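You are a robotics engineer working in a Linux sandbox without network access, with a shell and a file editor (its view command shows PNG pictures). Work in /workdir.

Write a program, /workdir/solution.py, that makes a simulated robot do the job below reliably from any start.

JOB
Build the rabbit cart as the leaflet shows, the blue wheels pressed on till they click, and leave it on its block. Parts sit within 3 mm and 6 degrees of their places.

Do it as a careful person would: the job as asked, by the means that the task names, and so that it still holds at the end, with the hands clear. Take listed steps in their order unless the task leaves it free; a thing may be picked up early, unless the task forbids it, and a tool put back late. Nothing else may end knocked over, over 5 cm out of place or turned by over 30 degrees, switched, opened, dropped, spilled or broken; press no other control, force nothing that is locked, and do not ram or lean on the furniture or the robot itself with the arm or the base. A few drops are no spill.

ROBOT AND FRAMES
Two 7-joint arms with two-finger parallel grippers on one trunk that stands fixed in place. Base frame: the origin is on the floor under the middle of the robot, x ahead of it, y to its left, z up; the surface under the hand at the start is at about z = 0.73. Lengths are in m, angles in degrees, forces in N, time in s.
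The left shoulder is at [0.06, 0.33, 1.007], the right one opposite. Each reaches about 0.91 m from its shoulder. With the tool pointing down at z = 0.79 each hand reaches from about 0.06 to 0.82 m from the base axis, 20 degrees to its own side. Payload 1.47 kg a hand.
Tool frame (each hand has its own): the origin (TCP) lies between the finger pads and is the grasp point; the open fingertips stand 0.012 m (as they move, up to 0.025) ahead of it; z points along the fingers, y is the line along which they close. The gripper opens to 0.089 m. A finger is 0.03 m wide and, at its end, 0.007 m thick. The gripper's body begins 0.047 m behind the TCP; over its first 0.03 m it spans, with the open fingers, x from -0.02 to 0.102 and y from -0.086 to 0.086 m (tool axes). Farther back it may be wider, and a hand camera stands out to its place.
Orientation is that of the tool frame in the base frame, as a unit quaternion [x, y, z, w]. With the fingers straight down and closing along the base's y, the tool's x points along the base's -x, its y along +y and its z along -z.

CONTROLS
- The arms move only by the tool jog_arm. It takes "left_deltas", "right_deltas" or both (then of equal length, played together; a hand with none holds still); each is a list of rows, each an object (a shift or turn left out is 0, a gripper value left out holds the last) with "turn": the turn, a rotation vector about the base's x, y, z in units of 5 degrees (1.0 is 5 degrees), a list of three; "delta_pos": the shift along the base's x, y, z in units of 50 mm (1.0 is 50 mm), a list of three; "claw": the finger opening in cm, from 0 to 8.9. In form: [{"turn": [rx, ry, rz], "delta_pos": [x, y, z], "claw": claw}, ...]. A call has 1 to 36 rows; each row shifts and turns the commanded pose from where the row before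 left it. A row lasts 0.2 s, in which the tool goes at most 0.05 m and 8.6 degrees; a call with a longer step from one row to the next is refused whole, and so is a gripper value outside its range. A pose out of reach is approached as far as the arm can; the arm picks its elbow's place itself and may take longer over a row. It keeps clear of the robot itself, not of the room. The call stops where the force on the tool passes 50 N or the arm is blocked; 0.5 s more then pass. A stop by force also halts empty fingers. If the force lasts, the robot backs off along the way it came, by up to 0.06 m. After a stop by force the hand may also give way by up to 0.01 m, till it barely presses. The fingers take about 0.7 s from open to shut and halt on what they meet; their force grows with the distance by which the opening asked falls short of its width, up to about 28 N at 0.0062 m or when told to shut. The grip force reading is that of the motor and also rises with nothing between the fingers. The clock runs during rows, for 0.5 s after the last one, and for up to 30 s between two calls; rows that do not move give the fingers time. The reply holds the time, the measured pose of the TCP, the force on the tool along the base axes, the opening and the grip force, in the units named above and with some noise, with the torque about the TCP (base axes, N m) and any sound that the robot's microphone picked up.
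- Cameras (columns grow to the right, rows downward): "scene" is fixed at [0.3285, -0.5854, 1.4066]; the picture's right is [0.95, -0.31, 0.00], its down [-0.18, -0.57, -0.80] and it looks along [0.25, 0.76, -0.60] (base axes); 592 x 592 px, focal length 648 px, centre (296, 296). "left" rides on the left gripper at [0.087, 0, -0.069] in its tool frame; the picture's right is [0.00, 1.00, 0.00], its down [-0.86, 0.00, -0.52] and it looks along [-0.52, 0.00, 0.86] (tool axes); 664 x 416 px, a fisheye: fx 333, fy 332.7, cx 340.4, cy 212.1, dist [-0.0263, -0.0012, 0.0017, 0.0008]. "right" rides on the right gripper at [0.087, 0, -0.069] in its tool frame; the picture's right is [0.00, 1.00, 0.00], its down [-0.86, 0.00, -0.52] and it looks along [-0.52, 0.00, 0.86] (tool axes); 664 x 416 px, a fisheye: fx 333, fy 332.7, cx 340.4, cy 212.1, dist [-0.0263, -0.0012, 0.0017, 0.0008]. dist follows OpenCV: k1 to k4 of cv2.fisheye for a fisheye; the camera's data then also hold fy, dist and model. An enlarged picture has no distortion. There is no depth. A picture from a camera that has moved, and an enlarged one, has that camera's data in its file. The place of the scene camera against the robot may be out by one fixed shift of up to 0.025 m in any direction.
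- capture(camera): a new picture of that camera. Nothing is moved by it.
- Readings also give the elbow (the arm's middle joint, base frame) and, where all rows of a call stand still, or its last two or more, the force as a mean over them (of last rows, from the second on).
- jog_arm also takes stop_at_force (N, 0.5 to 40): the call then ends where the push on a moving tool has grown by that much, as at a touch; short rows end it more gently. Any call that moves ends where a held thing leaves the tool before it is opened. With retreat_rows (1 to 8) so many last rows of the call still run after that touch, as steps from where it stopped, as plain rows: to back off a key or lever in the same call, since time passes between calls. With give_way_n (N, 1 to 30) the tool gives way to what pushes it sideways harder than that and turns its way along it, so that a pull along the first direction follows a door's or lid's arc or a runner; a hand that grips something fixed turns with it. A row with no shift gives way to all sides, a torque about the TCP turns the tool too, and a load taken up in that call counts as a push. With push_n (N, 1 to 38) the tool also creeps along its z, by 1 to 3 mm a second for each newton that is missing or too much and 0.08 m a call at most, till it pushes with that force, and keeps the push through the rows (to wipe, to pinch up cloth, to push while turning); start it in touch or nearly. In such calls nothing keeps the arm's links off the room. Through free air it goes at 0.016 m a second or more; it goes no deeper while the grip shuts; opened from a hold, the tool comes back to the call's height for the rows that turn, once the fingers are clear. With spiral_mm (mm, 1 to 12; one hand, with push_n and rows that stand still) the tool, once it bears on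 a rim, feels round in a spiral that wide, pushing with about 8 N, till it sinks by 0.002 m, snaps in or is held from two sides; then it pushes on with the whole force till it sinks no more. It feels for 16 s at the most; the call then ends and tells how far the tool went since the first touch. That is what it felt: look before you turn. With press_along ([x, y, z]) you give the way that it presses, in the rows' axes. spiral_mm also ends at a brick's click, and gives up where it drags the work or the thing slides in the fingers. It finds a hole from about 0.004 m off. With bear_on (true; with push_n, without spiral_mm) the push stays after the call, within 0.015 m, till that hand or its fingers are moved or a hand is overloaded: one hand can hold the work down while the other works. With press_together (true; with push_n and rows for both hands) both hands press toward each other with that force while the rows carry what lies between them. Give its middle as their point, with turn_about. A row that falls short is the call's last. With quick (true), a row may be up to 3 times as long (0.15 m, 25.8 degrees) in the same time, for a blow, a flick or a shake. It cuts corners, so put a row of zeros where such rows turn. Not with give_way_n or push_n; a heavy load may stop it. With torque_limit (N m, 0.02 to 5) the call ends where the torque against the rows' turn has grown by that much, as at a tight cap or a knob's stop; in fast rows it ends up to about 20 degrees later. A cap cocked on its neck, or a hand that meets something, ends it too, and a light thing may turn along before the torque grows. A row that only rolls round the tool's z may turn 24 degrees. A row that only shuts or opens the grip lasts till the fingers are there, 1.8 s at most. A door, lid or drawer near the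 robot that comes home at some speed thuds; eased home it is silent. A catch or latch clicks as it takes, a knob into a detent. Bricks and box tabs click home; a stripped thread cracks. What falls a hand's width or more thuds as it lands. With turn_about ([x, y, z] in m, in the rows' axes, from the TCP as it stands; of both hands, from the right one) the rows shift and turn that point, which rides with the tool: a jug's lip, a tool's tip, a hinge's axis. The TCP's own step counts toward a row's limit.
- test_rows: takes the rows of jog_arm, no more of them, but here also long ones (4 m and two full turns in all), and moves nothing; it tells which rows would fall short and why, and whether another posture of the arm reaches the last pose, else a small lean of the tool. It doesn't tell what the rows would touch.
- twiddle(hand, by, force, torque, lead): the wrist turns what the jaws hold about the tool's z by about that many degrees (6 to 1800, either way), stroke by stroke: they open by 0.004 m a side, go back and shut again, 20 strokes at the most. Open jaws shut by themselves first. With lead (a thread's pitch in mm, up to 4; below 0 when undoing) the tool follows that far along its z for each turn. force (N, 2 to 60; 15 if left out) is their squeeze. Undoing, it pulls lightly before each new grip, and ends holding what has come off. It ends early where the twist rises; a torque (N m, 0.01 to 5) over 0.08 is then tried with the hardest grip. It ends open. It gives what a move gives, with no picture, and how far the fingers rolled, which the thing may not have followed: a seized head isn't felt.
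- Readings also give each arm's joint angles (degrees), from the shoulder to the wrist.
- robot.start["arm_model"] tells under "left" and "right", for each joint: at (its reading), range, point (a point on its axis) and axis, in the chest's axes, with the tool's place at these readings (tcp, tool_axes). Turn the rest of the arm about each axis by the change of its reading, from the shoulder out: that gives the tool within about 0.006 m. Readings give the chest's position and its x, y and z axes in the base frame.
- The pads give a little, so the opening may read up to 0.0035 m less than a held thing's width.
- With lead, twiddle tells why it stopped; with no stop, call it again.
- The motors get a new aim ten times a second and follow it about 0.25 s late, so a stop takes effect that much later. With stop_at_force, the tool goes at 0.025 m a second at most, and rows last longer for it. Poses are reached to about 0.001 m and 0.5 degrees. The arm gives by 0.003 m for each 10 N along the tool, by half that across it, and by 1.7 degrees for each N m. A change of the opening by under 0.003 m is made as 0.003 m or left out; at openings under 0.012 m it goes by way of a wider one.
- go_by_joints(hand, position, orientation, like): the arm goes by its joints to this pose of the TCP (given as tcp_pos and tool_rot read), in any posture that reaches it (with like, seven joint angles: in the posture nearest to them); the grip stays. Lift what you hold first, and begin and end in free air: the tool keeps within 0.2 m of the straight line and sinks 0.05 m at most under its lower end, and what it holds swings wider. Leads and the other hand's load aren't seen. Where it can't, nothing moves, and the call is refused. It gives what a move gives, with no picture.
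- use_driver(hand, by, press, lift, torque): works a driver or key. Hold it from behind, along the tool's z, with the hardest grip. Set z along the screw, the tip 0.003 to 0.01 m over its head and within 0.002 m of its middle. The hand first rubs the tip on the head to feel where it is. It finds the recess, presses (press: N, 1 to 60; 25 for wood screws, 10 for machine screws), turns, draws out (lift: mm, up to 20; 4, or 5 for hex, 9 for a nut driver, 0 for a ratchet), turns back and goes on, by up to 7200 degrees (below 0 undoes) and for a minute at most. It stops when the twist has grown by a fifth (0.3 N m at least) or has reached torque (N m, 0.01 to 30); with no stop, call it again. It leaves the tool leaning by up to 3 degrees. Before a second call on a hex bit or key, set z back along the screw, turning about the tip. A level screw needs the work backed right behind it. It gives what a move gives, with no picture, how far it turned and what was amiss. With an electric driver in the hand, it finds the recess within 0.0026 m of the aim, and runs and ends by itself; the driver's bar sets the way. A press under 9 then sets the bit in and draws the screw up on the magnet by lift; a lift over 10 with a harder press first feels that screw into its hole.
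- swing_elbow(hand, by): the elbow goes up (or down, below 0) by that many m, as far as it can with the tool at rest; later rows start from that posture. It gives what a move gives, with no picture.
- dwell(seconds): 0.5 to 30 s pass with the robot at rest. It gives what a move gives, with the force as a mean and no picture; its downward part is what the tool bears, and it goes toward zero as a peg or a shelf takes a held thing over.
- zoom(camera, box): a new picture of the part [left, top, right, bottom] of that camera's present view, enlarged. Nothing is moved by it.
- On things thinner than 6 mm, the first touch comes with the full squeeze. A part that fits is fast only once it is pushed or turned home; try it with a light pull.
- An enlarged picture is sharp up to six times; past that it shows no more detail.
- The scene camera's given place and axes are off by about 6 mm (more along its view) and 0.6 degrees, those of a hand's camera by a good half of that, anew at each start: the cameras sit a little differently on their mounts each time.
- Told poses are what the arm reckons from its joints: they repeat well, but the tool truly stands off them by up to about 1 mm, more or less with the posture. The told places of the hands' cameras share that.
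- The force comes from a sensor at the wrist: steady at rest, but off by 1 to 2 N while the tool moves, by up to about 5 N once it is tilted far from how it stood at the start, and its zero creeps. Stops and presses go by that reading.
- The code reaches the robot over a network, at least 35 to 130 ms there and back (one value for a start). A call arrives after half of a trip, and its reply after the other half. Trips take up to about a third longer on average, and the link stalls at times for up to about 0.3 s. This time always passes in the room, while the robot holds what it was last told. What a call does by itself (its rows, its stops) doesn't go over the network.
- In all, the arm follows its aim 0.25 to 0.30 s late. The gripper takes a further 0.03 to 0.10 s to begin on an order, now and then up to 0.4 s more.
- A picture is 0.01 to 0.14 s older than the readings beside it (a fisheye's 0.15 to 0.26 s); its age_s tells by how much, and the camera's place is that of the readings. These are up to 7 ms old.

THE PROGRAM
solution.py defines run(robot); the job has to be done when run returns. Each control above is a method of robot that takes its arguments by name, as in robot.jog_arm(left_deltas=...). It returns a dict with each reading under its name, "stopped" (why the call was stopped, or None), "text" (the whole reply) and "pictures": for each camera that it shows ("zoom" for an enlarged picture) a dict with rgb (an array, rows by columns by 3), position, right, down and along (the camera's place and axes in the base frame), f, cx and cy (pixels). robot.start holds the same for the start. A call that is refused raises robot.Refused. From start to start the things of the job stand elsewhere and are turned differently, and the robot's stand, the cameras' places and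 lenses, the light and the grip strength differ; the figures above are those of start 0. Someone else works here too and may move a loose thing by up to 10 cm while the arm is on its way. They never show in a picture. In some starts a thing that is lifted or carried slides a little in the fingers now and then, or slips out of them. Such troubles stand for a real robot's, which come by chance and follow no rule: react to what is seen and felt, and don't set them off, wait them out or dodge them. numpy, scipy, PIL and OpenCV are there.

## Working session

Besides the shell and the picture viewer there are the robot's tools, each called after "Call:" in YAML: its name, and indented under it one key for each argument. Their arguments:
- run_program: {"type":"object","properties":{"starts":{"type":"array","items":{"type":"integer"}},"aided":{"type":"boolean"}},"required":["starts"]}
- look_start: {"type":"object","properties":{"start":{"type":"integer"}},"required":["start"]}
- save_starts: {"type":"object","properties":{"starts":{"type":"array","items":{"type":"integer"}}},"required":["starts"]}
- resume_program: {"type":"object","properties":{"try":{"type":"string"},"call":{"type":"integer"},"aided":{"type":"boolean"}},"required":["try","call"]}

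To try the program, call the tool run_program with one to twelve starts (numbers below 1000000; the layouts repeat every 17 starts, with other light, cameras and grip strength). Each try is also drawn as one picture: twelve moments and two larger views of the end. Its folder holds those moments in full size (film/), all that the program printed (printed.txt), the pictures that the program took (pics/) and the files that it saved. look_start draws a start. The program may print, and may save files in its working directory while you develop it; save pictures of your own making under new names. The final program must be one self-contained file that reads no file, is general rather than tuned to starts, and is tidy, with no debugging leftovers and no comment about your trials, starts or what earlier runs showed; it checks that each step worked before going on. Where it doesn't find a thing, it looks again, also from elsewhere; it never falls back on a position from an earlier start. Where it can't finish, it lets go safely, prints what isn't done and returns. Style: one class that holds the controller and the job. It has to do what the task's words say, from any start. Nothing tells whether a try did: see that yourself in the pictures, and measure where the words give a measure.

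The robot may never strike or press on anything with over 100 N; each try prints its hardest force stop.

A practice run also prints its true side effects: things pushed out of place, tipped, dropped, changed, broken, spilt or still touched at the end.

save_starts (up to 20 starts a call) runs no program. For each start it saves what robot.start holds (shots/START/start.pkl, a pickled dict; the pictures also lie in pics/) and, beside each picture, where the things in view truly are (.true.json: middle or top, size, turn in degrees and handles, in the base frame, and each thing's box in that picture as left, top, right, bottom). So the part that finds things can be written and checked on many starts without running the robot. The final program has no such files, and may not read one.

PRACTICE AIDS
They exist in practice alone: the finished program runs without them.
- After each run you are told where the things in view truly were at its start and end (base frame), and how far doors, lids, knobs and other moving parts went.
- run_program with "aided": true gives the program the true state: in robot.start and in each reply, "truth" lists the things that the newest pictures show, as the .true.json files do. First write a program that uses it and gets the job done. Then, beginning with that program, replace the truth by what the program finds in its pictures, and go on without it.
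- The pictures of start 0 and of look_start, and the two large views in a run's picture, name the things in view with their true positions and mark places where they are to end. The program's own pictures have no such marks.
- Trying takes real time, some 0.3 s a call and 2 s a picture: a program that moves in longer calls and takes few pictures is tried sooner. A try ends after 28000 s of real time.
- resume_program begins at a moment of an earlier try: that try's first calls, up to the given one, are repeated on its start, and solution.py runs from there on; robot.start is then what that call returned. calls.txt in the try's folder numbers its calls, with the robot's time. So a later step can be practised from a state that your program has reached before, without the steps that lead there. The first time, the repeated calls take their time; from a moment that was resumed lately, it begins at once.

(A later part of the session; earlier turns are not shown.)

```bash
cd /workdir; cat src/4_job.py
```

```text
# ---------------------------------------------------------------- controller and job

SIDE = {"left": 1, "right": -1}
OTHER = {"left": "right", "right": "left"}
REST_JOINTS = {"left": [-15, 35, 0, 85, -40, 70, 90], "right": [15, 35, 0, 85, 40, 70, -90]}
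BOARD_HEIGHT = 0.75
NARROW = 14
THIN = 8
WIDE = 0.4
SPRING_BACK = 0.7 * MM
DROOP = 5
WORST_COST = 45
ATTEMPTS = 14
REPEATS = 4

# Wide views of the left hand (the right one's mirror them): heading, lean, position, centre and size of the view.
OUTLOOKS = [(-90, 50, (-0.05, 0.33, 0.18), (0, 0.08), 0.6), (-90, 18, (-0.04, 0.23, 0.2), (0, 0.14), 0.46)]
FURTHER_OUTLOOKS = [(-90, 0, (-0.03, 0.35, 0.24), (0, 0.3), 0.55),
                    (-20, 20, (-0.17, 0.14, 0.22), (0.02, 0.1), 0.5),
                    (-90, 25, (-0.15, 0.15, 0.22), (-0.08, 0.02), 0.45),
                    (-90, 30, (0.08, 0.2, 0.2), (0.08, 0.04), 0.45)]


class CartBuilder:
    """Drives the two arms and builds the cart. A step that goes wrong raises RuntimeError and is tried again."""

    def __init__(self, robot):
        self.robot = robot
        self.state = dict(robot.start)
        self.to_board = {hand: frame(origin=(0, 0, -BOARD_HEIGHT)) for hand in HANDS}
        self.mount = {hand: np.eye(4) for hand in HANDS}
        self.cast = {hand: np.zeros(2) for hand in HANDS}
        self.lens = {}
        for hand in HANDS:
            picture = robot.start["pictures"][hand]
            self.lens[hand] = Record(camera=inverse(self.told(hand)) @ camera_of(picture), f=picture["f"],
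                                     middle=np.array([picture["cx"], picture["cy"]]),
                                     size=np.array(picture["rgb"].shape[1::-1]))
        self.fixtures = [thing("board", np.eye(4)), thing("leaflet", np.eye(4))]
        self.parts = []
        self.body = self.block = self.held = None
        self.clicked = set()

    # ------------------------------------------------------------ readings

    def call(self, control, **arguments):
        reply = getattr(self.robot, control)(**arguments)
        self.state.update(reply)
        self.carry()
        if self.held and (self.width(self.held.hand) < self.held.width - 4
                          or "left the tool" in (reply["stopped"] or "")):
            kind, self.held = self.held.part.kind, None
            raise RuntimeError(f"the {kind} slipped out of the fingers")
        return reply

    def carry(self):
        if self.held:
            self.held.part.pose = self.tool(self.held.hand) @ self.held.grip

    def told(self, hand):
        return frame(Rotation.from_quat(self.state[f"{hand}_tool_rot"]).as_matrix(), self.state[f"{hand}_tcp_pos"])

    def tool(self, hand):
        return self.to_board[hand] @ self.told(hand)

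    def width(self, hand):
        return self.state[f"{hand}_width"] / MM

    def force(self, hand):
        return self.to_board[hand][:3, :3] @ self.state[f"{hand}_force"]

    def shoulder(self, hand):
        return mapped(self.to_board[hand], np.add(self.state["chest position"], (0.06, 0.33 * SIDE[hand], 0)))

    def bearing(self, hand):
        x, y, _ = -self.shoulder(hand)
        return np.degrees(np.arctan2(y, x))

    def things(self, without=None):
        return [item for item in self.fixtures + self.parts if item is not without]

    def obstacles(self, without=None):
        return skin_of(self.things(without))

    # ------------------------------------------------------------ moves

    def row(self, hand, shift, rotation=(0, 0, 0)):
        to_base = self.to_board[hand][:3, :3].T
        return {"delta_pos": (to_base @ shift / 0.05).tolist(), "turn": (to_base @ rotation / 5).tolist()}

    def rows(self, hand, waypoints, step, degrees):
        poses = [self.tool(hand)]
        for waypoint in waypoints:
            poses += between(poses[-1], waypoint, self.bearing(hand), step, degrees)
        return [self.row(hand, b[:3, 3] - a[:3, 3], turn_between(a, b)) for a, b in zip(poses, poses[1:])]

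    def move(self, hand, *waypoints, step=0.03, **options):
        """Goes through poses in straight lines; tells whether it got through without a stop."""
        rows = self.rows(hand, waypoints, step, 7) + [{}, {}]
        return not any(self.call("jog_arm", **{f"{hand}_deltas": rows[k:k + 36]}, **options)["stopped"]
                       for k in range(0, len(rows), 36))

    def feel(self, hand, goal, force=4):
        """Goes slowly, and stops at a touch."""
        return self.move(hand, goal, step=4 * MM, stop_at_force=force)

    def settle(self, hand, goal, tip=(0, 0, 0), tolerance=0.6):
        """Corrects the pose till a point of the tool is within `tolerance` mm of where the goal has it.

        The arm's aim moves in steps of about a millimetre, so smaller errors are taken up by turning.
        """
        for _ in range(8):
            tool = self.tool(hand)
            rotation = turn_between(tool, goal)
            rotation *= abs(rotation) > 0.9
            lever = tool[:3, :3] @ tip
            shift = mapped(goal, tip) - mapped(tool, tip) - np.cross(np.radians(rotation), lever)
            miss = shift * (abs(shift) / MM > tolerance)
            if not rotation.any() and not miss.any():
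                return
            if np.linalg.norm(shift) > 0.03 or np.linalg.norm(rotation) > 8:
                raise RuntimeError(f"the {hand} hand did not get where it was sent")
            if not rotation.any() and abs(miss).max() < 0.7 * MM and np.linalg.norm(lever) > 0.04:
                shift, rotation = np.zeros(3), np.degrees(np.cross(lever, miss)) / (lever @ lever)
            self.call("jog_arm", **{f"{hand}_deltas": [self.row(hand, shift, rotation), {}, {}]})

    def claw(self, hand, *widths):
        """Takes the fingers through some openings; as a stop halts them, the last one is then asked for again."""
        rows = [{"claw": width / 10} for width in widths] + [{}]
        if self.call("jog_arm", **{f"{hand}_deltas": rows})["stopped"]:
            self.call("jog_arm", **{f"{hand}_deltas": rows[-2:]})

    def reaches(self, hand, pose):
        """Whether the arm can follow to a pose from above, and a little beyond it."""
        beyond = shifted(pose, 0.02 * unit(pose[:3, 3] - self.shoulder(hand)))
        rows = self.rows(hand, [shifted(pose, 0.07 * Z), pose, beyond], 0.2, 30)
        return "fall short" not in self.robot.test_rows(**{f"{hand}_deltas": rows})["text"]

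    def travel(self, hand, goal):
        """Goes up, across and down to a pose, as low as keeps the hand and its load clear of everything.

        A load that has slid in the fingers may touch down early; the hand then ends a little above that.
        """
        load = self.held if self.held and self.held.hand == hand else None
        points, start = self.obstacles(load and load.part), self.tool(hand)

        def clear(pose):
            for sag in np.linspace(0, FITTING[load.part.kind].sag * MM, 3) if load else ():
                hull, carried = SHAPES[load.part.kind].hull, shifted(pose @ load.grip, -sag * Z)
                if mapped(carried, hull.corners)[:, 2].min() < 5 * MM or touches([hull], carried, points, 0.012):
                    return False
            return hand_fits(pose, self.width(hand), points, 0.01)

        for level in np.arange(0, 0.24, 0.015):
            up, over = (shifted(pose, Z * max(level - pose[2, 3], 0)) for pose in (start, goal))
            if clear(up) and all(map(clear, between(up, over, self.bearing(hand), 0.015, 8)[::-1])):
                break
        if not self.move(hand, up, over):
            raise RuntimeError(f"the {hand} hand met something on its way")
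        if over[2, 3] > goal[2, 3] and not self.feel(hand, goal, 5):
            self.move(hand, shifted(self.tool(hand), 0.03 * Z), step=0.01)
            if not load:
                raise RuntimeError(f"the {hand} hand met something on its way down")
        elif np.linalg.norm(self.tool(hand)[:3, 3] - goal[:3, 3]) > 3 * MM:
            self.settle(hand, goal)

    def take_posture(self, hand, pose):
        told = inverse(self.to_board[hand]) @ pose
        self.call("go_by_joints", hand=hand, position=told[:3, 3].tolist(), like=REST_JOINTS[hand],
                  orientation=Rotation.from_matrix(told[:3, :3]).as_quat().tolist())

    def park(self, hand):
        """Takes a hand to its end of the board, from where it overlooks the mat."""
        pose = frame(tool_axes(-90 * SIDE[hand], 50), (-0.05, 0.33 * SIDE[hand], 0.18))
        if np.linalg.norm(self.tool(hand)[:3, 3] - pose[:3, 3]) > 0.02:
            try:
                self.travel(hand, pose)
            except RuntimeError:
                self.move(hand, shifted(self.tool(hand), 0.05 * Z))
            self.take_posture(hand, pose)
        if abs(self.width(hand) - NARROW) > 3:
            self.claw(hand, NARROW)

    # ------------------------------------------------------------ seeing

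    def photograph(self, hand, pixel, half):
        lens, tool = self.lens[hand], self.tool(hand)
        half = np.minimum(half, lens.size / 2)
        pixel = np.clip(pixel, half, lens.size - half)
        picture = self.robot.zoom(camera=hand, box=[int(v) for v in (*(pixel - half), *(pixel + half))])
        picture = picture["pictures"]["zoom"]
        in_tool = self.mount[hand] @ inverse(self.told(hand)) @ camera_of(picture)
        view = make_view(picture, tool @ in_tool, self.cast[hand])
        view.in_tool, self.cast[hand] = in_tool, view.cast
        view.hands = [Record(pieces=hand_pieces(round(self.width(name))), pose=self.tool(name)) for name in HANDS]
        return view

    def look(self, hand, centre, size, doubt=1.0):
        """An enlarged picture of the space round a point; the mat's grid tells where the hand truly is."""
        lens = self.lens[hand]
        local = mapped(inverse(self.tool(hand) @ lens.camera), centre)
        view = self.photograph(hand, lens.middle + lens.f * np.radians(angle_between(local, Z)) * unit(local[:2]),
                               lens.f * np.arctan(size / 2 / np.linalg.norm(local)))
        if size > WIDE:
            fit_camera(view, board_sightings, [0.016, 0.008, 0.004, 0.002], 3 * MM * doubt, 0.15 * doubt)
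        view.located = fit_camera(view, grid_sightings, [3 * MM, 2 * MM, MM], doubt * MM, 0.15 * doubt)
        drift = (view.camera @ inverse(view.in_tool) - self.tool(hand))[:3, 3]
        self.to_board[hand] = shifted(self.to_board[hand], drift)
        view.hands[HANDS.index(hand)].pose = self.tool(hand)
        self.carry()
        return view

    def find_board(self, hand):
        """Sets the board's frame from the mat's outline in the hand's whole field of view."""
        lens = self.lens[hand]
        view = self.photograph(hand, lens.middle, lens.size)
        mask = cv2.morphologyEx(np.uint8(view.likeness["mat"] > 0.5), cv2.MORPH_OPEN, np.ones((5, 5), np.uint8))
        _, labels, stats, _ = cv2.connectedComponentsWithStats(mask)
        if len(stats) < 2:
            return False
        directions = rays(view, np.argwhere(labels == 1 + stats[1:, cv2.CC_STAT_AREA].argmax())[:, ::-1])
        points = view.camera[:3, 3] - directions * (view.camera[2, 3] / directions[:, 2:])
        (x, y), (across, along), angle = cv2.minAreaRect(np.float32(points[:, :2]))
        angle = (angle + 90 * (across > along) + 90) % 180 - 90
        view.camera = inverse(frame(turn(Z, angle), (x, y, 0))) @ view.camera
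        view.hands = [Record(pieces=view.hands[HANDS.index(hand)].pieces, pose=view.camera @ inverse(view.in_tool))]
        if not fit_camera(view, board_sightings, [0.03, 0.015, 0.008, 0.004, 0.002], 0.02, 1):
            return False
        self.align(hand, view.camera @ inverse(view.in_tool))
        return True

    def align(self, hand, tool):
        """Sets the board's frame, which is level, from where the tool is seen in it."""
        rotation = turn(Z, turn_between(self.told(hand), tool)[2])
        self.to_board[hand] = frame(rotation, tool[:3, 3] - rotation @ self.told(hand)[:3, 3])

    def calibrate(self, hand):
        """Works out how the camera sits on the hand from a picture that shows the fingers before the grid."""
        self.claw(hand, 40)
        for lean, x in ((45, 0.02), (35, 0.05), (52, 0.0)):
            self.move(hand, frame(tool_axes(-90 * SIDE[hand], lean), (x, 0.15 * SIDE[hand], 0.14)))
            self.look(hand, (0, 0.06 * SIDE[hand], 0), 0.45, 2.5)
            view = self.look(hand, mapped(self.tool(hand), 0.01 * Z), 0.1, 2.5)
            view.hands = []
            fingers = finger_pieces(self.width(hand))
            starts = [Record(pieces=fingers, pose=shifted(self.tool(hand), depth * view.camera[:3, 2]))
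                      for depth in (0, 0.008, 0.016)]
            pose, agreement, _ = max((fit_thing(start, [view], self.fixtures, 10 * MM, 8 * MM, 0.3)
                                      for start in starts), key=lambda fit: fit[1])
            if view.located and agreement > 0.52:
                self.align(hand, pose)
                self.mount[hand] = inverse(self.tool(hand)) @ view.camera @ inverse(view.in_tool)
                return
        raise RuntimeError(f"the {hand} camera does not show its fingers clearly")

    def set_up(self):
        """Brings the arms into their working posture, finds the board and calibrates the cameras."""
        for hand in sorted(HANDS, key=lambda name: SIDE[name] * self.told(name)[1, 3]):
            self.take_posture(hand, self.to_board[hand] @ frame(tool_axes(-90 * SIDE[hand], 40),
                                                                (0.5, 0.3 * SIDE[hand], 1.0)))
            self.claw(hand, NARROW)
        for hand in HANDS:
            for shift in ((0.05, 0, 0.06), (0.05, -0.08 * SIDE[hand], 0.03), (-0.1, 0.12 * SIDE[hand], 0.03), None):
                if self.find_board(hand):
                    break
                if shift is None:
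                    raise RuntimeError("the board is not in sight")
                self.move(hand, shifted(self.tool(hand), shift))
        for hand in HANDS:
            self.park(OTHER[hand])
            self.calibrate(hand)

    def overlook(self, hand, outlooks):
        """Wide pictures of the board from a hand, which then goes back to its end of it."""
        side, views = SIDE[hand], []
        for heading, lean, (x, y, z), (centre_x, centre_y), size in outlooks:
            self.move(hand, frame(tool_axes(heading * side, lean), (x, y * side, z)))
            views.append(self.look(hand, (centre_x, centre_y * side, 0), size))
        self.park(hand)
        return [view for view in views if view.located]

    def refit(self, part, views, reaches=(2, 6), hidden_will_do=False):
        """Updates a part's pose from pictures; tells whether they show it about where it was."""
        held = self.holds(part)
        axes = self.tool(self.held.hand)[:3, :3] if held else np.eye(3)
        shift, tilt = np.array([(1, 0.15, 1), (0.2, 1, 0.2)] if held else np.ones((2, 3)))
< truncated lines 289-549 >
... till they could shut without catching anything."""
        hand, width, self.held = self.held.hand, self.held.width, None
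        self.claw(hand, min(width + 9, 89))
        poses, points = [shifted(self.tool(hand), lift * Z) for lift in np.arange(0.05, 0.12, 0.01)], self.obstacles()
        self.move(hand, next((pose for pose in poses if hand_fits(pose, 0, points, 6 * MM)), poses[-1]), step=0.012)

    def set_down(self, pose):
        hand, part = self.held.hand, self.held.part
        self.travel(hand, shifted(self.tool_for(pose), 0.015 * Z))
        self.watch([hand], part, middle(part), 0.16)
        self.move(hand, shifted(self.tool_for(pose), 0.01 * Z))
        self.feel(hand, self.tool_for(pose), 3)
        self.let_go()

    def put_aside(self):
        """Lays the held part on a free piece of the mat, unless it has entered its place."""
        hand, part = self.held.hand, self.held.part
        if not self.on_cart(part):
            points = self.obstacles(part)
            self.held.axes = self.tool(hand)[:3, :3]
            for pose in self.free_poses(hand, part, [part.pose[:3, :3]]):
                if hand_fits(self.tool_for(pose), self.held.width + 9, points, MM):
                    return self.set_down(pose)
        return self.let_go()

    def line_up(self, place, hands, gap, bias):
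        """Moves and looks in turns till the held part stands in line, `gap` mm before its place."""
        hand, part = self.held.hand, self.held.part
        for turns in range(5):
            pose = shifted(before(self.target(place), place, gap), bias)
            miss = (mapped(pose, TIP[part.kind]) - mapped(part.pose, TIP[part.kind])) / MM
            if (abs(miss) < np.add(place.play, 0.1 * turns)).all() and offset_from(part, pose).angle < 1.8:
                return
            goal = self.tool_for(pose)
            if not self.feel(hand, goal):
                return
            self.settle(hand, goal, mapped(self.held.grip, TIP[part.kind]), place.play)
            self.watch_entry(place, hands)

    def watch_entry(self, place, hands):
        part = self.held.part
        if part.kind == "wheel":
            self.watch_axle(place)
        self.watch(hands, part, (2 * middle(part) + mapped(self.target(place), SHAPES[part.kind].centre)) / 3, 0.2)

    def watch_axle(self, place):
        axle = self.axle_at(place)
        self.watch(["left"], axle, mapped(axle.pose, 0.015 * Z), 0.2)

    def feel_for_slot(self, place):
        """Lets the rabbit's tab, which has little play, circle on the deck under a light push till it sinks.

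        Only a grip on the rabbit's faces is firm enough for that.
        """
        hand = self.held.hand
        if self.held.width < THIN and offset_from(self.held.part, self.target(place)).gap > place.slack:
            self.call("jog_arm", **{f"{hand}_deltas": [{}, {}]}, push_n=4, spiral_mm=3, press_along=[0, 0, -1])

    def insert(self, place, hands):
        """Guides the held part into its place stage by stage, and backs off where it does not go in."""
        hand, part = self.held.hand, self.held.part
        if self.entered(part, place):
            self.watch_entry(place, hands)
            gap = offset_from(part, self.target(place)).gap
            stages = place.stages[sum(stage > gap for stage in place.stages[1:-1]):]
        else:
            self.lift()
            self.travel(hand, shifted(self.tool_for(before(self.target(place), place, place.stages[0])), 0.014 * Z))
            self.watch_entry(place, hands)
            stages = place.stages[1:]
        stage = misses = 0
        while stage + 1 < len(stages):
            pose = self.target(place)
            way = pose[:3, :3] @ WAY_IN[part.kind]
            last = self.tool_for(before(pose, place, stages[-1] + place.slack))
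            if not hand_fits(last, self.held.width, self.obstacles(part), -0.5 * MM):
                raise RuntimeError(f"the {part.kind} has slid too far in the fingers")
            sideways = ((0, 0), (0, 1), (0, -1), (1, 0), (-1, 0), (0, 2), (0, -2))[misses]
            self.line_up(place, hands, stages[stage], pose[:3, :2] @ sideways * 1.5 * place.play * MM)
            gap = offset_from(part, self.target(place)).gap
            free = self.feel(hand, shifted(self.tool(hand), (gap - stages[stage + 1]) * MM * way), 3)
            if part.kind == "rabbit" and not free:
                self.feel_for_slot(place)
            self.watch_entry(place, hands)
            if offset_from(part, self.target(place)).gap < stages[stage + 1] + place.slack:
                stage += 1
                continue
            misses += 1
            gap = offset_from(part, pose).gap
            self.move(hand, shifted(self.tool(hand), min(gap - stages[stage], -3) * MM * way), step=4 * MM)
            if misses == 7:
                raise RuntimeError(f"the {part.kind} does not go in")
            self.watch_entry(place, hands)
        self.let_go()

    # ------------------------------------------------------------ pressing a wheel on

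    def touch_cap(self, hand, place, wheel):
        """Sets the shut fingertips against a wheel's cap; gives the point of them that touches.

        An axle is pushed on till its wheel has the right distance from the body.
        """
        way, lean = self.body.pose[:3, 1] * -SIDE[hand], 45
        nose = np.array([15.2, 0, finger_reach(0) + 0.2]) * MM
        self.claw(hand, 0)

        def pose(gap, pitch):
            axes = self.body.pose[:3, :3] @ turn(Y, -pitch) @ tool_axes(-90 * SIDE[hand], lean)
            hub = self.seat(place)[:3, 3]
            return frame(axes, hub + ((wheel.pose[:3, 3] - hub) @ way - 6 * MM - gap) * way - axes @ nose)

        pitch = next((pitch for pitch in (0, 10, 20, 30) if self.reaches(hand, pose(0, pitch))), 30)
        self.travel(hand, pose(0.02, pitch))
        self.watch([hand], wheel, wheel.pose[:3, 3] + 0.02 * way, 0.2)
        if wheel.kind == "wheel" and not self.on_axle(wheel, place):
            raise RuntimeError("the wheel has come off its axle")
        spare = (self.body.pose[:3, 3] - wheel.pose[:3, 3]) @ way - WHEEL_TRACK / 2
        self.move(hand, pose(5 * MM, pitch), step=0.01)
        self.settle(hand, pose(5 * MM, pitch), nose)
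        self.feel(hand, pose(-spare * (wheel.kind == "axle"), pitch), 3)
        return nose

    def on_axle(self, wheel, place):
        offset = offset_from(wheel, self.target(place))
        return offset.gap < 7.5 and offset.miss < 3 and offset.angle < 25

    def press(self, nose, shifts, most):
        """Squeezes an axle and its blue wheel between both hands' fingertips; tells whether it clicked.

        The arms bend under the load, so each step also steers the fingertips, which are to end `shifts` away.
        The push stops growing when a hand is pushed aside or anything but the other hand bears it.
        """
        way = {hand: self.body.pose[:3, 1] * -SIDE[hand] for hand in HANDS}
        goal = {hand: mapped(self.tool(hand), nose) + shifts[hand] + SPRING_BACK * self.to_board[hand][:3, 0]
                for hand in HANDS}
        zero = {hand: self.force(hand) for hand in HANDS}

        def error(hand):
            return goal[hand] - mapped(self.tool(hand), nose)

        def load(hand):
            return zero[hand] - self.force(hand)

        def step(push):
            rows = {}
            for hand in HANDS:
                advance = (np.clip(0.6 * (push - load(hand) @ way[hand]), -4, 2.5) * MM
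                           + 0.35 * (error(OTHER[hand]) - error(hand)) @ way[hand])
                rows[f"{hand}_deltas"] = [self.row(hand, 0.7 * error(hand) + advance * way[hand]), {}, {}]
            return self.call("jog_arm", **rows)

        def amiss():
            return (np.linalg.norm(sum(map(load, HANDS))) > 5
                    or max(np.linalg.norm(np.cross(load(hand), way[hand])) for hand in HANDS) > 4.5
                    or sum(error(hand) @ way[hand] for hand in HANDS) < -6 * MM)

        for push in range(2, most + 1, 2):
            reply = step(push)
            clicked = "snap" in reply.get("heard", "")
            if clicked or reply["stopped"] or amiss():
                break
        for push in [*range(int(min(load(hand) @ way[hand] for hand in HANDS)) - 2, 3, -3), 3, 3, 3, 2]:
            step(push)
        self.call("jog_arm", **{f"{hand}_deltas": [self.row(hand, -4 * MM * way[hand])] * 4 + [{}] for hand in HANDS})
        return clicked

    # ------------------------------------------------------------ the job

    def candidates(self, place):
        """The parts that may go into a place: one that has entered it, else one that lies about, else any."""
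        taken = [self.occupant(other) for other in PLACES[:PLACES.index(place)] if other.kind == place.kind]
        loose = [part for part in self.of_kind(place.kind) if not any(part is other for other in taken)]
        if not loose:
            raise RuntimeError(f"no {place.kind} is in sight")
        holders = [item.pose[:2, 3] for item in self.fixtures if item.kind == f"{place.kind} holder"]
        astray = [part for part in loose if all(np.linalg.norm(part.pose[:2, 3] - spot) > 0.02 for spot in holders)]
        return [part for part in loose if self.entered(part, place)] or astray or loose

    def choose(self, place):
        """A plan that brings a part into its place; a part that lies awkwardly is first laid down better."""
        parts = self.candidates(place)
        for _ in range(4):
            plan = self.direct_plan(place, parts)
            if plan:
                return plan
            for hand in HANDS:
                self.park(hand)
            plan = next(filter(None, (self.detour_plan(place, part) for part in parts)), None)
            if not plan:
                break
            self.pick(plan)
            self.lift()
            self.set_down(plan.goal)
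            self.watch([plan.hand], plan.part, middle(plan.part), 0.2)
            self.park(plan.hand)
        raise RuntimeError(f"the {place.kind} lies where it cannot be gripped")

    def stand_by(self, hand):
        """Takes a hand to where its camera looks across the deck."""
        side = SIDE[hand]
        self.travel(hand, frame(tool_axes(-90 * side, 60), self.block[:3, 3] + (-0.03, 0.16 * side, 0.11)))

    def fit_part(self, place):
        """Puts a part in; for those that go in from above, the other hand's camera helps."""
        plan = self.choose(place)
        other, hands = OTHER[plan.hand], [plan.hand] if place.kind == "axle" else HANDS
        if other in hands and not self.trespass(plan.hand, np.array([plan.tool, plan.last])).any():
            self.stand_by(other)
        else:
            self.park(other)
        self.pick(plan)
        self.insert(place, hands)
        self.watch(hands, plan.part, middle(plan.part), 0.2)

    def mount_wheel(self, place):
        """Backs the axle with the left hand, slides a blue wheel on with the right, and presses it home.

        A wheel that is home already is only held lightly. Either way the cart ends in the middle of its block.
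        """
        axle, wheel, plan = self.axle_at(place), self.occupant(place), None
        most = 4 if self.done(place) else 32
        if wheel is None or not self.on_axle(wheel, place):
            plan = self.choose(place)
            wheel = plan.part
        self.touch_cap("left", place, axle)
        self.watch_axle(place)
        if plan:
            self.pick(plan)
            self.insert(place, ["right"])
            wheel.pose = turned(wheel.pose, turn(self.body.pose[:3, 0], DROOP), wheel.pose[:3, 3])
        nose = self.touch_cap("right", place, wheel)
        along, across = self.body.pose[:3, :2].T
        shifts, ends = {}, {}
        for hand, part in (("left", axle), ("right", wheel)):
            seat = frame(turn(X, 90 * SIDE[hand]), place.pose[:3, 3] * (1, -SIDE[hand], 1))
            ends[hand] = self.block @ seat
            shifts[hand] = ((ends[hand] - self.body.pose @ seat)[:3, 3] @ along * along
                            + (ends[hand] - part.pose)[:3, 3] @ across * across)
        if self.press(nose, shifts, most):
            self.clicked.add(place.name)
        self.put(self.body, self.block)
        for hand, part in (("left", axle), ("right", wheel)):
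            part.pose = ends[hand]
            self.watch([hand], part, part.pose[:3, 3] - 0.02 * SIDE[hand] * across, 0.2)
        self.stand_by("left")

    def done(self, place):
        if self.block is None:
            return False
        if place.kind == "body":
            return (abs(self.body_shift()) < (2, 3, 3)).all()
        part = self.occupant(place)
        if part is None:
            return False
        offset = offset_from(part, self.target(place))
        if place.kind == "axle":
            return offset.gap < 7
        if place.kind == "wheel":
            return offset.gap < (1.6 if place.name in self.clicked else 0.3)
        return np.hypot(offset.gap, offset.miss) < 2.7 and offset.angle < 5.5

    def undone(self):
        return [place for place in PLACES if not self.done(place)]

    def make_safe(self):
        """Empties the hands and takes them clear of the cart."""
        with suppress(RuntimeError, self.robot.Refused):
            if self.held:
                self.put_aside()
        with suppress(RuntimeError, self.robot.Refused):
            if self.held:
                self.let_go()
        for hand in HANDS:
            with suppress(RuntimeError, self.robot.Refused):
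                self.park(hand)

    def build(self):
        """Works through the leaflet; after a mishap, and at the end, the whole board is looked over again."""
        self.set_up()
        troubles = Counter()
        for _ in range(ATTEMPTS):
            try:
                self.make_safe()
                self.survey()
                if not self.undone():
                    return
                for _ in PLACES:
                    for place in self.undone()[:1]:
                        if place.kind in ("wheel", "body"):
                            self.mount_wheel(place if place.kind == "wheel" else FRONT_WHEEL)
                        else:
                            self.fit_part(place)
                        if not self.done(place):
                            raise RuntimeError(f"{place.name} is not in place yet")
            except (RuntimeError, self.robot.Refused) as trouble:
                print(f"Mishap: {trouble}.")
                troubles[str(trouble)] += 1
                if troubles[str(trouble)] == REPEATS:
                    break
        self.make_safe()


def run(robot):
    builder = CartBuilder(robot)
    try:
        builder.build()
    except (RuntimeError, robot.Refused) as trouble:
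        print(f"Stopped: {trouble}.")
    missing = [place.name for place in builder.undone()]
    print("Not done: " + ", ".join(missing) + "." if missing else "The rabbit cart is built.")
```

```bash
cd /workdir; sed -n 284,552p src/4_job.py
```

```text
    def refit(self, part, views, reaches=(2, 6), hidden_will_do=False):
        """Updates a part's pose from pictures; tells whether they show it about where it was."""
        held = self.holds(part)
        axes = self.tool(self.held.hand)[:3, :3] if held else np.eye(3)
        shift, tilt = np.array([(1, 0.15, 1), (0.2, 1, 0.2)] if held else np.ones((2, 3)))
        fits = []
        for reach in reaches:
            expected = shift * reach * MM / 2, tilt * reach, axes
            fits.append(fit_thing(part, views, self.things(part), reach * MM, *expected))
            if fits[-1][1] > convincing(part.kind) + 0.2:
                break
        pose, agreement, tried = max(fits, key=lambda fit: fit[1])
        if agreement < convincing(part.kind) or tried < 30:
            return hidden_will_do and fits[0][2] < 30
        self.put(part, pose)
        return True

    def holds(self, part):
        return self.held is not None and self.held.part is part

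    def put(self, part, pose):
        """Notes a part's new pose; what is on the body goes along with it."""
        if part is self.body:
            for rider in [other for other in self.parts if self.on_cart(other) and not self.holds(other)]:
                rider.pose = pose @ inverse(part.pose) @ rider.pose
        part.pose = pose
        if self.holds(part):
            self.held.grip = inverse(self.tool(self.held.hand)) @ pose
            self.carry()

    def survey(self):
        """Brings the list of parts up to date; for those not found it looks again from elsewhere.

        Loose parts are searched for first, as they may hide those on the cart.
        """
        views = [view for hand in HANDS for view in self.overlook(hand, OUTLOOKS)]
        doubtful = sorted((part for part in self.parts if not self.refit(part, views)), key=self.on_cart)
        for part in doubtful:
            if not self.refit(part, views):
                self.parts = [other for other in self.parts if other is not part]
                self.search_parts(views)
        if not (len(self.parts) == len(PLACES) if doubtful else self.search_parts(views)):
            self.search_parts(views + [view for hand in HANDS for view in self.overlook(hand, FURTHER_OUTLOOKS)])
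        if not self.of_kind("body"):
            raise RuntimeError("the body is not in sight")
        self.body = self.of_kind("body")[0]
        if self.block is None:
            self.block = holder_of(self.body)[0].pose
        if (abs(self.body_shift()) > (15, 3, 3)).any():
            raise RuntimeError("the body has come off its block")

    def body_shift(self):
        """How far the body stands from the middle of its block, in mm."""
        return mapped(inverse(self.block), self.body.pose[:3, 3]) / MM

    def search_parts(self, views):
        """Searches the pictures for the parts that are missing from the list; tells whether it is full."""
        for kind in MARKS:
            while len(self.of_kind(kind)) < sum(place.kind == kind for place in PLACES):
                pose = search(kind, views, self.things())
                if pose is None:
                    break
                self.parts.append(thing(kind, pose))
                self.fixtures += holder_of(self.parts[-1]) if self.block is None else []
        return len(self.parts) == len(PLACES)

    def of_kind(self, kind):
        return [part for part in self.parts if part.kind == kind]

    def watch(self, hands, part, centre, size):
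        """Looks at a part and at the body from some hands."""
        views = [self.look(hand, centre, size) for hand in hands]
        if np.linalg.norm(middle(self.body) - centre) < 0.12:
            if not self.refit(self.body, views, (3, 10), hidden_will_do=True):
                raise RuntimeError("the body is not where it was expected")
        if not self.refit(part, views, hidden_will_do=self.holds(part)):
            pose = search(part.kind, views, self.things(part), near=part.pose)
            if pose is None:
                raise RuntimeError(f"the {part.kind} is not where it was expected")
            self.put(part, pose)

    # ------------------------------------------------------------ planning

    def seat(self, place):
        """Where the leaflet has a place, as the body stands now."""
        return self.body.pose @ place.pose

    def target(self, place):
        """Where a part is to go: to its seat, though a blue wheel goes as far as its axle takes it."""
        pose = self.seat(place)
        if place.kind == "wheel":
            way = pose[:3, 2]
            pose = shifted(pose, way * ((self.axle_at(place).pose[:3, 3] - pose[:3, 3]) @ way - WHEEL_TRACK))
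        return pose

    def axle_at(self, place):
        hole = mapped(self.body.pose, place.pose[:3, 3] * (1, 0, 1))
        return min(self.of_kind("axle"), key=lambda axle: np.linalg.norm(middle(axle) - hole))

    def entered(self, part, place):
        if part.kind != place.kind or part.kind == "body" or part.kind == "wheel" and not self.of_kind("axle"):
            return False
        offset = offset_from(part, self.target(place))
        return -8 < offset.gap < place.entry - 1 and offset.miss < 6 and offset.angle < 25

    def on_cart(self, part):
        return any(self.entered(part, place) for place in PLACES)

    def occupant(self, place):
        return next((part for part in self.parts if self.entered(part, place)), None)

    def trespass(self, hand, tools):
        """How far a hand, or its wrist, goes into the other hand's room."""
        sideways = (np.array([tools[..., 1, 3], wrist_of(tools)[..., 1]]) - self.block[1, 3]) * SIDE[hand]
        return np.maximum(-sideways.min(0) - 0.04, 0)

    def stance(self, hand, part, pose, picking, style=None):
        """What each grasp costs, in each roll, for picking a part up at a pose or for putting it there.

        A style is given for fitting the part; the other hand helps with that and needs its room.
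        A rabbit that stands on its edge is taken only by its faces, as any other grip would topple it.
        """
        options, turns = grasps(part.kind), rolls(part.kind, pose)
        tools = turns[None] @ np.array([grasp.pose for grasp in options])[:, None]
        tips = np.einsum("rij,gkj->grki", turns[:, :3, :3], [grasp.tips for grasp in options]) + pose[:3, 3]
        x, y, z = np.moveaxis(tools[..., :3, :3], -1, 0)
        facing, lean = turn(Z, self.bearing(hand))[:, 0], np.degrees(np.arccos(np.clip(-z[..., 2], -1, 1)))
        forward, trespass = unit(x + z * x[..., 2:]) @ facing, self.trespass(hand, tools)
        costs = (np.maximum(lean - 40, 0) / 12 + np.maximum(-forward - 0.3, 0) * 4 + (x[..., 2] < -0.1)
                 + np.maximum(-z @ facing - 0.2, 0) * 5 + trespass * 30)
        if picking:
            costs += abs(y[..., 2]) * 8 + [[grasp.dislike] for grasp in options]
            costs += np.linalg.norm(pose[:2, 3] - self.block[:2, 3])
            if part.kind == "rabbit" and abs(pose[2, 1]) < 0.2:
                costs[[grasp.width > THIN for grasp in options]] = np.inf
        if style is not None:
            style = self.block[:3, :3] @ tool_axes(style[0] * SIDE[hand], style[1])
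            alike = (np.einsum("grij,ij->gr", tools[..., :3, :3], style) - 1) / 2
            costs += (0.005 if picking else 0.07) * np.degrees(np.arccos(np.clip(alike, 0.5, 1)))
            costs[trespass > 0.02] = np.inf
        possible = ((lean < 72) & (forward > -0.9) & (tips[..., 2] > ground(tips)).all(-1)
                    & within_reach(self.shoulder(hand), tools))
        return Record(hand=hand, part=part, pose=pose, turns=turns, picking=picking, checked=set(), reached={},
                      costs=np.where(possible, costs, np.inf))

    def usable(self, stance, grasp, roll, others):
        """Whether the hand can come down to a grasp, shut or open there, and go up again."""
        tool, own = stance.turns[roll] @ grasp.pose, skin_of([thing(stance.part.kind, stance.pose)])
        opening = grasp.opening if stance.picking else grasp.width + 8
        if not (all(hand_fits(shifted(tool, lift * Z), opening, points, 0.8 * MM)
                    for lift in (0, 0.008, 0.016, 0.028, 0.04, 0.06) for points in (own, others))
                and hand_fits(tool, grasp.width, others, 0.5 * MM) and hand_fits(tool, grasp.width + 3, own, 0)):
            return False
        if (grasp.key, roll) not in stance.reached:
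            stance.reached[grasp.key, roll] = len(stance.reached) < 40 and self.reaches(stance.hand, tool)
        return stance.reached[grasp.key, roll]

    def plan(self, start, end):
        """The best grasp that suits two stances, or None; grasps are checked only when their turn comes."""
        options, others = grasps(start.part.kind), self.obstacles(start.part)
        while True:
            totals = start.costs.min(1) + end.costs.min(1)
            g = totals.argmin()
            if totals[g] > WORST_COST:
                return None
            for stance in (start, end):
                roll = stance.costs[g].argmin()
                if (g, roll) not in stance.checked and not self.usable(stance, options[g], roll, others):
                    stance.costs[g, roll] = np.inf
                    break
                stance.checked.add((g, roll))
            else:
                tool, last = (stance.turns[stance.costs[g].argmin()] @ options[g].pose for stance in (start, end))
                return Record(part=start.part, hand=start.hand, grasp=options[g], cost=totals[g], goal=end.pose,
                              tool=tool, last=last)

    def first_leg(self, routes):
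        """The plan that begins the cheapest route that can be taken; a route's legs are pairs of stances."""
        def least_cost(route):
            return sum((start.costs.min(1) + end.costs.min(1)).min() for start, end in route)

        best, lowest = None, WORST_COST
        for route in sorted(routes, key=least_cost):
            if least_cost(route) < lowest:
                plans = list(takewhile(bool, (self.plan(*leg) for leg in route)))
                if len(plans) == len(route) and least_cost(route) < lowest:
                    best, lowest = plans[0], least_cost(route)
        return best

    def free_poses(self, hand, part, rotations):
        """Ways to lay a part on roomy pieces of the mat, those near a hand first."""
        points = skin_of(self.things(part)[1:])
        spots = np.array(list(product(np.arange(-0.1, 0.09, 0.015), np.arange(-0.21, 0.22, 0.015))))
        room = cKDTree(points[:, :2]).query(spots)[0]
        chosen = []
        for k in np.argsort(0.1 * np.linalg.norm(spots - self.shoulder(hand)[:2], axis=1) - np.minimum(room, 0.065)):
            if room[k] > 0.035 and all(np.linalg.norm(spots[k] - spot) > 0.04 for spot in chosen):
                chosen.append(spots[k])
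        poses = [resting(part.kind, rotation, spot) for spot in chosen[:8] for rotation in rotations]
        return [pose for pose in poses if not touches([SHAPES[part.kind].hull], pose, points, 8 * MM)]

    def fitting_stances(self, place, part):
        """For each hand that may do it, the stance in which a part is put into its place."""
        goal = before(self.seat(place), place, place.stages[-1])
        return {hand: self.stance(hand, part, goal, False, place.style) for hand in place.hands}

    def direct_plan(self, place, parts):
        return self.first_leg([[(self.stance(hand, part, part.pose, True, place.style), end)] for part in parts
                               for hand, end in self.fitting_stances(place, part).items()])

    def detour_plan(self, place, part):
        """A plan that lays a part down so that it can then be fitted, or else just takes it into the open."""
        starts = [self.stance(hand, part, part.pose, True) for hand in HANDS]
        routes, rests = [], [turn(Z, yaw) @ rest for rest in RESTS[part.kind] for yaw in (0, 90, 180, 270)]
        for hand, end in self.fitting_stances(place, part).items():
            for pose in self.free_poses(hand, part, rests):
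                fitting = self.stance(hand, part, pose, True, place.style), end
                routes += [[(start, self.stance(start.hand, part, pose, False)), fitting] for start in starts]
        return self.first_leg(routes) or self.first_leg(
            [[(start, self.stance(start.hand, part, pose, False))] for start in starts
             for pose in self.free_poses(start.hand, part, [part.pose[:3, :3]])
             if np.linalg.norm(pose[:3, 3] - part.pose[:3, 3]) > 0.04])

    # ------------------------------------------------------------ handling

    def pick(self, plan):
        """Takes hold of a part, after another look at it from close by."""
        hand, part, grasp = plan.hand, plan.part, plan.grasp
        self.claw(hand, grasp.opening)
        planned = thing(part.kind, part.pose)
        self.travel(hand, shifted(plan.tool, 0.045 * Z))
        self.watch([hand], part, middle(part), 0.17)
        rotation = (swing(planned.pose[:3, 2], part.pose[:3, 2]) if part.kind in ROUND
                    else part.pose[:3, :3] @ planned.pose[:3, :3].T)
        moved = middle(part) - middle(planned)
        if np.linalg.norm(moved) > 8 * MM or np.trace(rotation) < 1 + 2 * np.cos(np.radians(10)):
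            raise RuntimeError(f"the {part.kind} has moved")
        pivot = plan.tool[:3, 3]
        tool = shifted(plan.tool, middle(part) + rotation @ (pivot - middle(planned)) - pivot)
        self.move(hand, shifted(tool, 0.04 * Z))
        if not self.feel(hand, tool, 5) and self.tool(hand)[2, 3] > tool[2, 3] + 2 * MM:
            raise RuntimeError(f"the fingers met something above the {part.kind}")
        self.settle(hand, tool)
        self.claw(hand, grasp.width + 2.5, grasp.width - 1, 0)
        if not -4.5 < self.width(hand) - grasp.width < 3.5:
            self.claw(hand, grasp.opening)
            raise RuntimeError(f"the fingers did not close on the {part.kind} as planned")
        self.held = Record(hand=hand, part=part, grip=inverse(self.tool(hand)) @ part.pose, width=self.width(hand),
                           axes=plan.last[:3, :3])

    def tool_for(self, pose):
        """The tool pose that brings the held part to a pose; a round part keeps its planned roll."""
        rotation = self.held.axes @ self.held.grip[:3, :3]
        rotation = swing(rotation[:, 2], pose[:3, 2]) @ rotation if self.held.part.kind in ROUND else pose[:3, :3]
        return frame(rotation, pose[:3, 3]) @ inverse(self.held.grip)

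    def lift(self):
        hand, part = self.held.hand, self.held.part
        shift = way_out(part, self.things(part), self.tool(hand), self.held.width)
        if shift.any():
            self.feel(hand, shifted(self.tool(hand), shift), 3)
        if not self.move(hand, shifted(self.tool(hand), 0.035 * Z), step=0.01):
            raise RuntimeError(f"the {part.kind} is caught")

    def let_go(self):
        """Opens the fingers and draws them up till they could shut without catching anything."""
        hand, width, self.held = self.held.hand, self.held.width, None
        self.claw(hand, min(width + 9, 89))
        poses, points = [shifted(self.tool(hand), lift * Z) for lift in np.arange(0.05, 0.12, 0.01)], self.obstacles()
```

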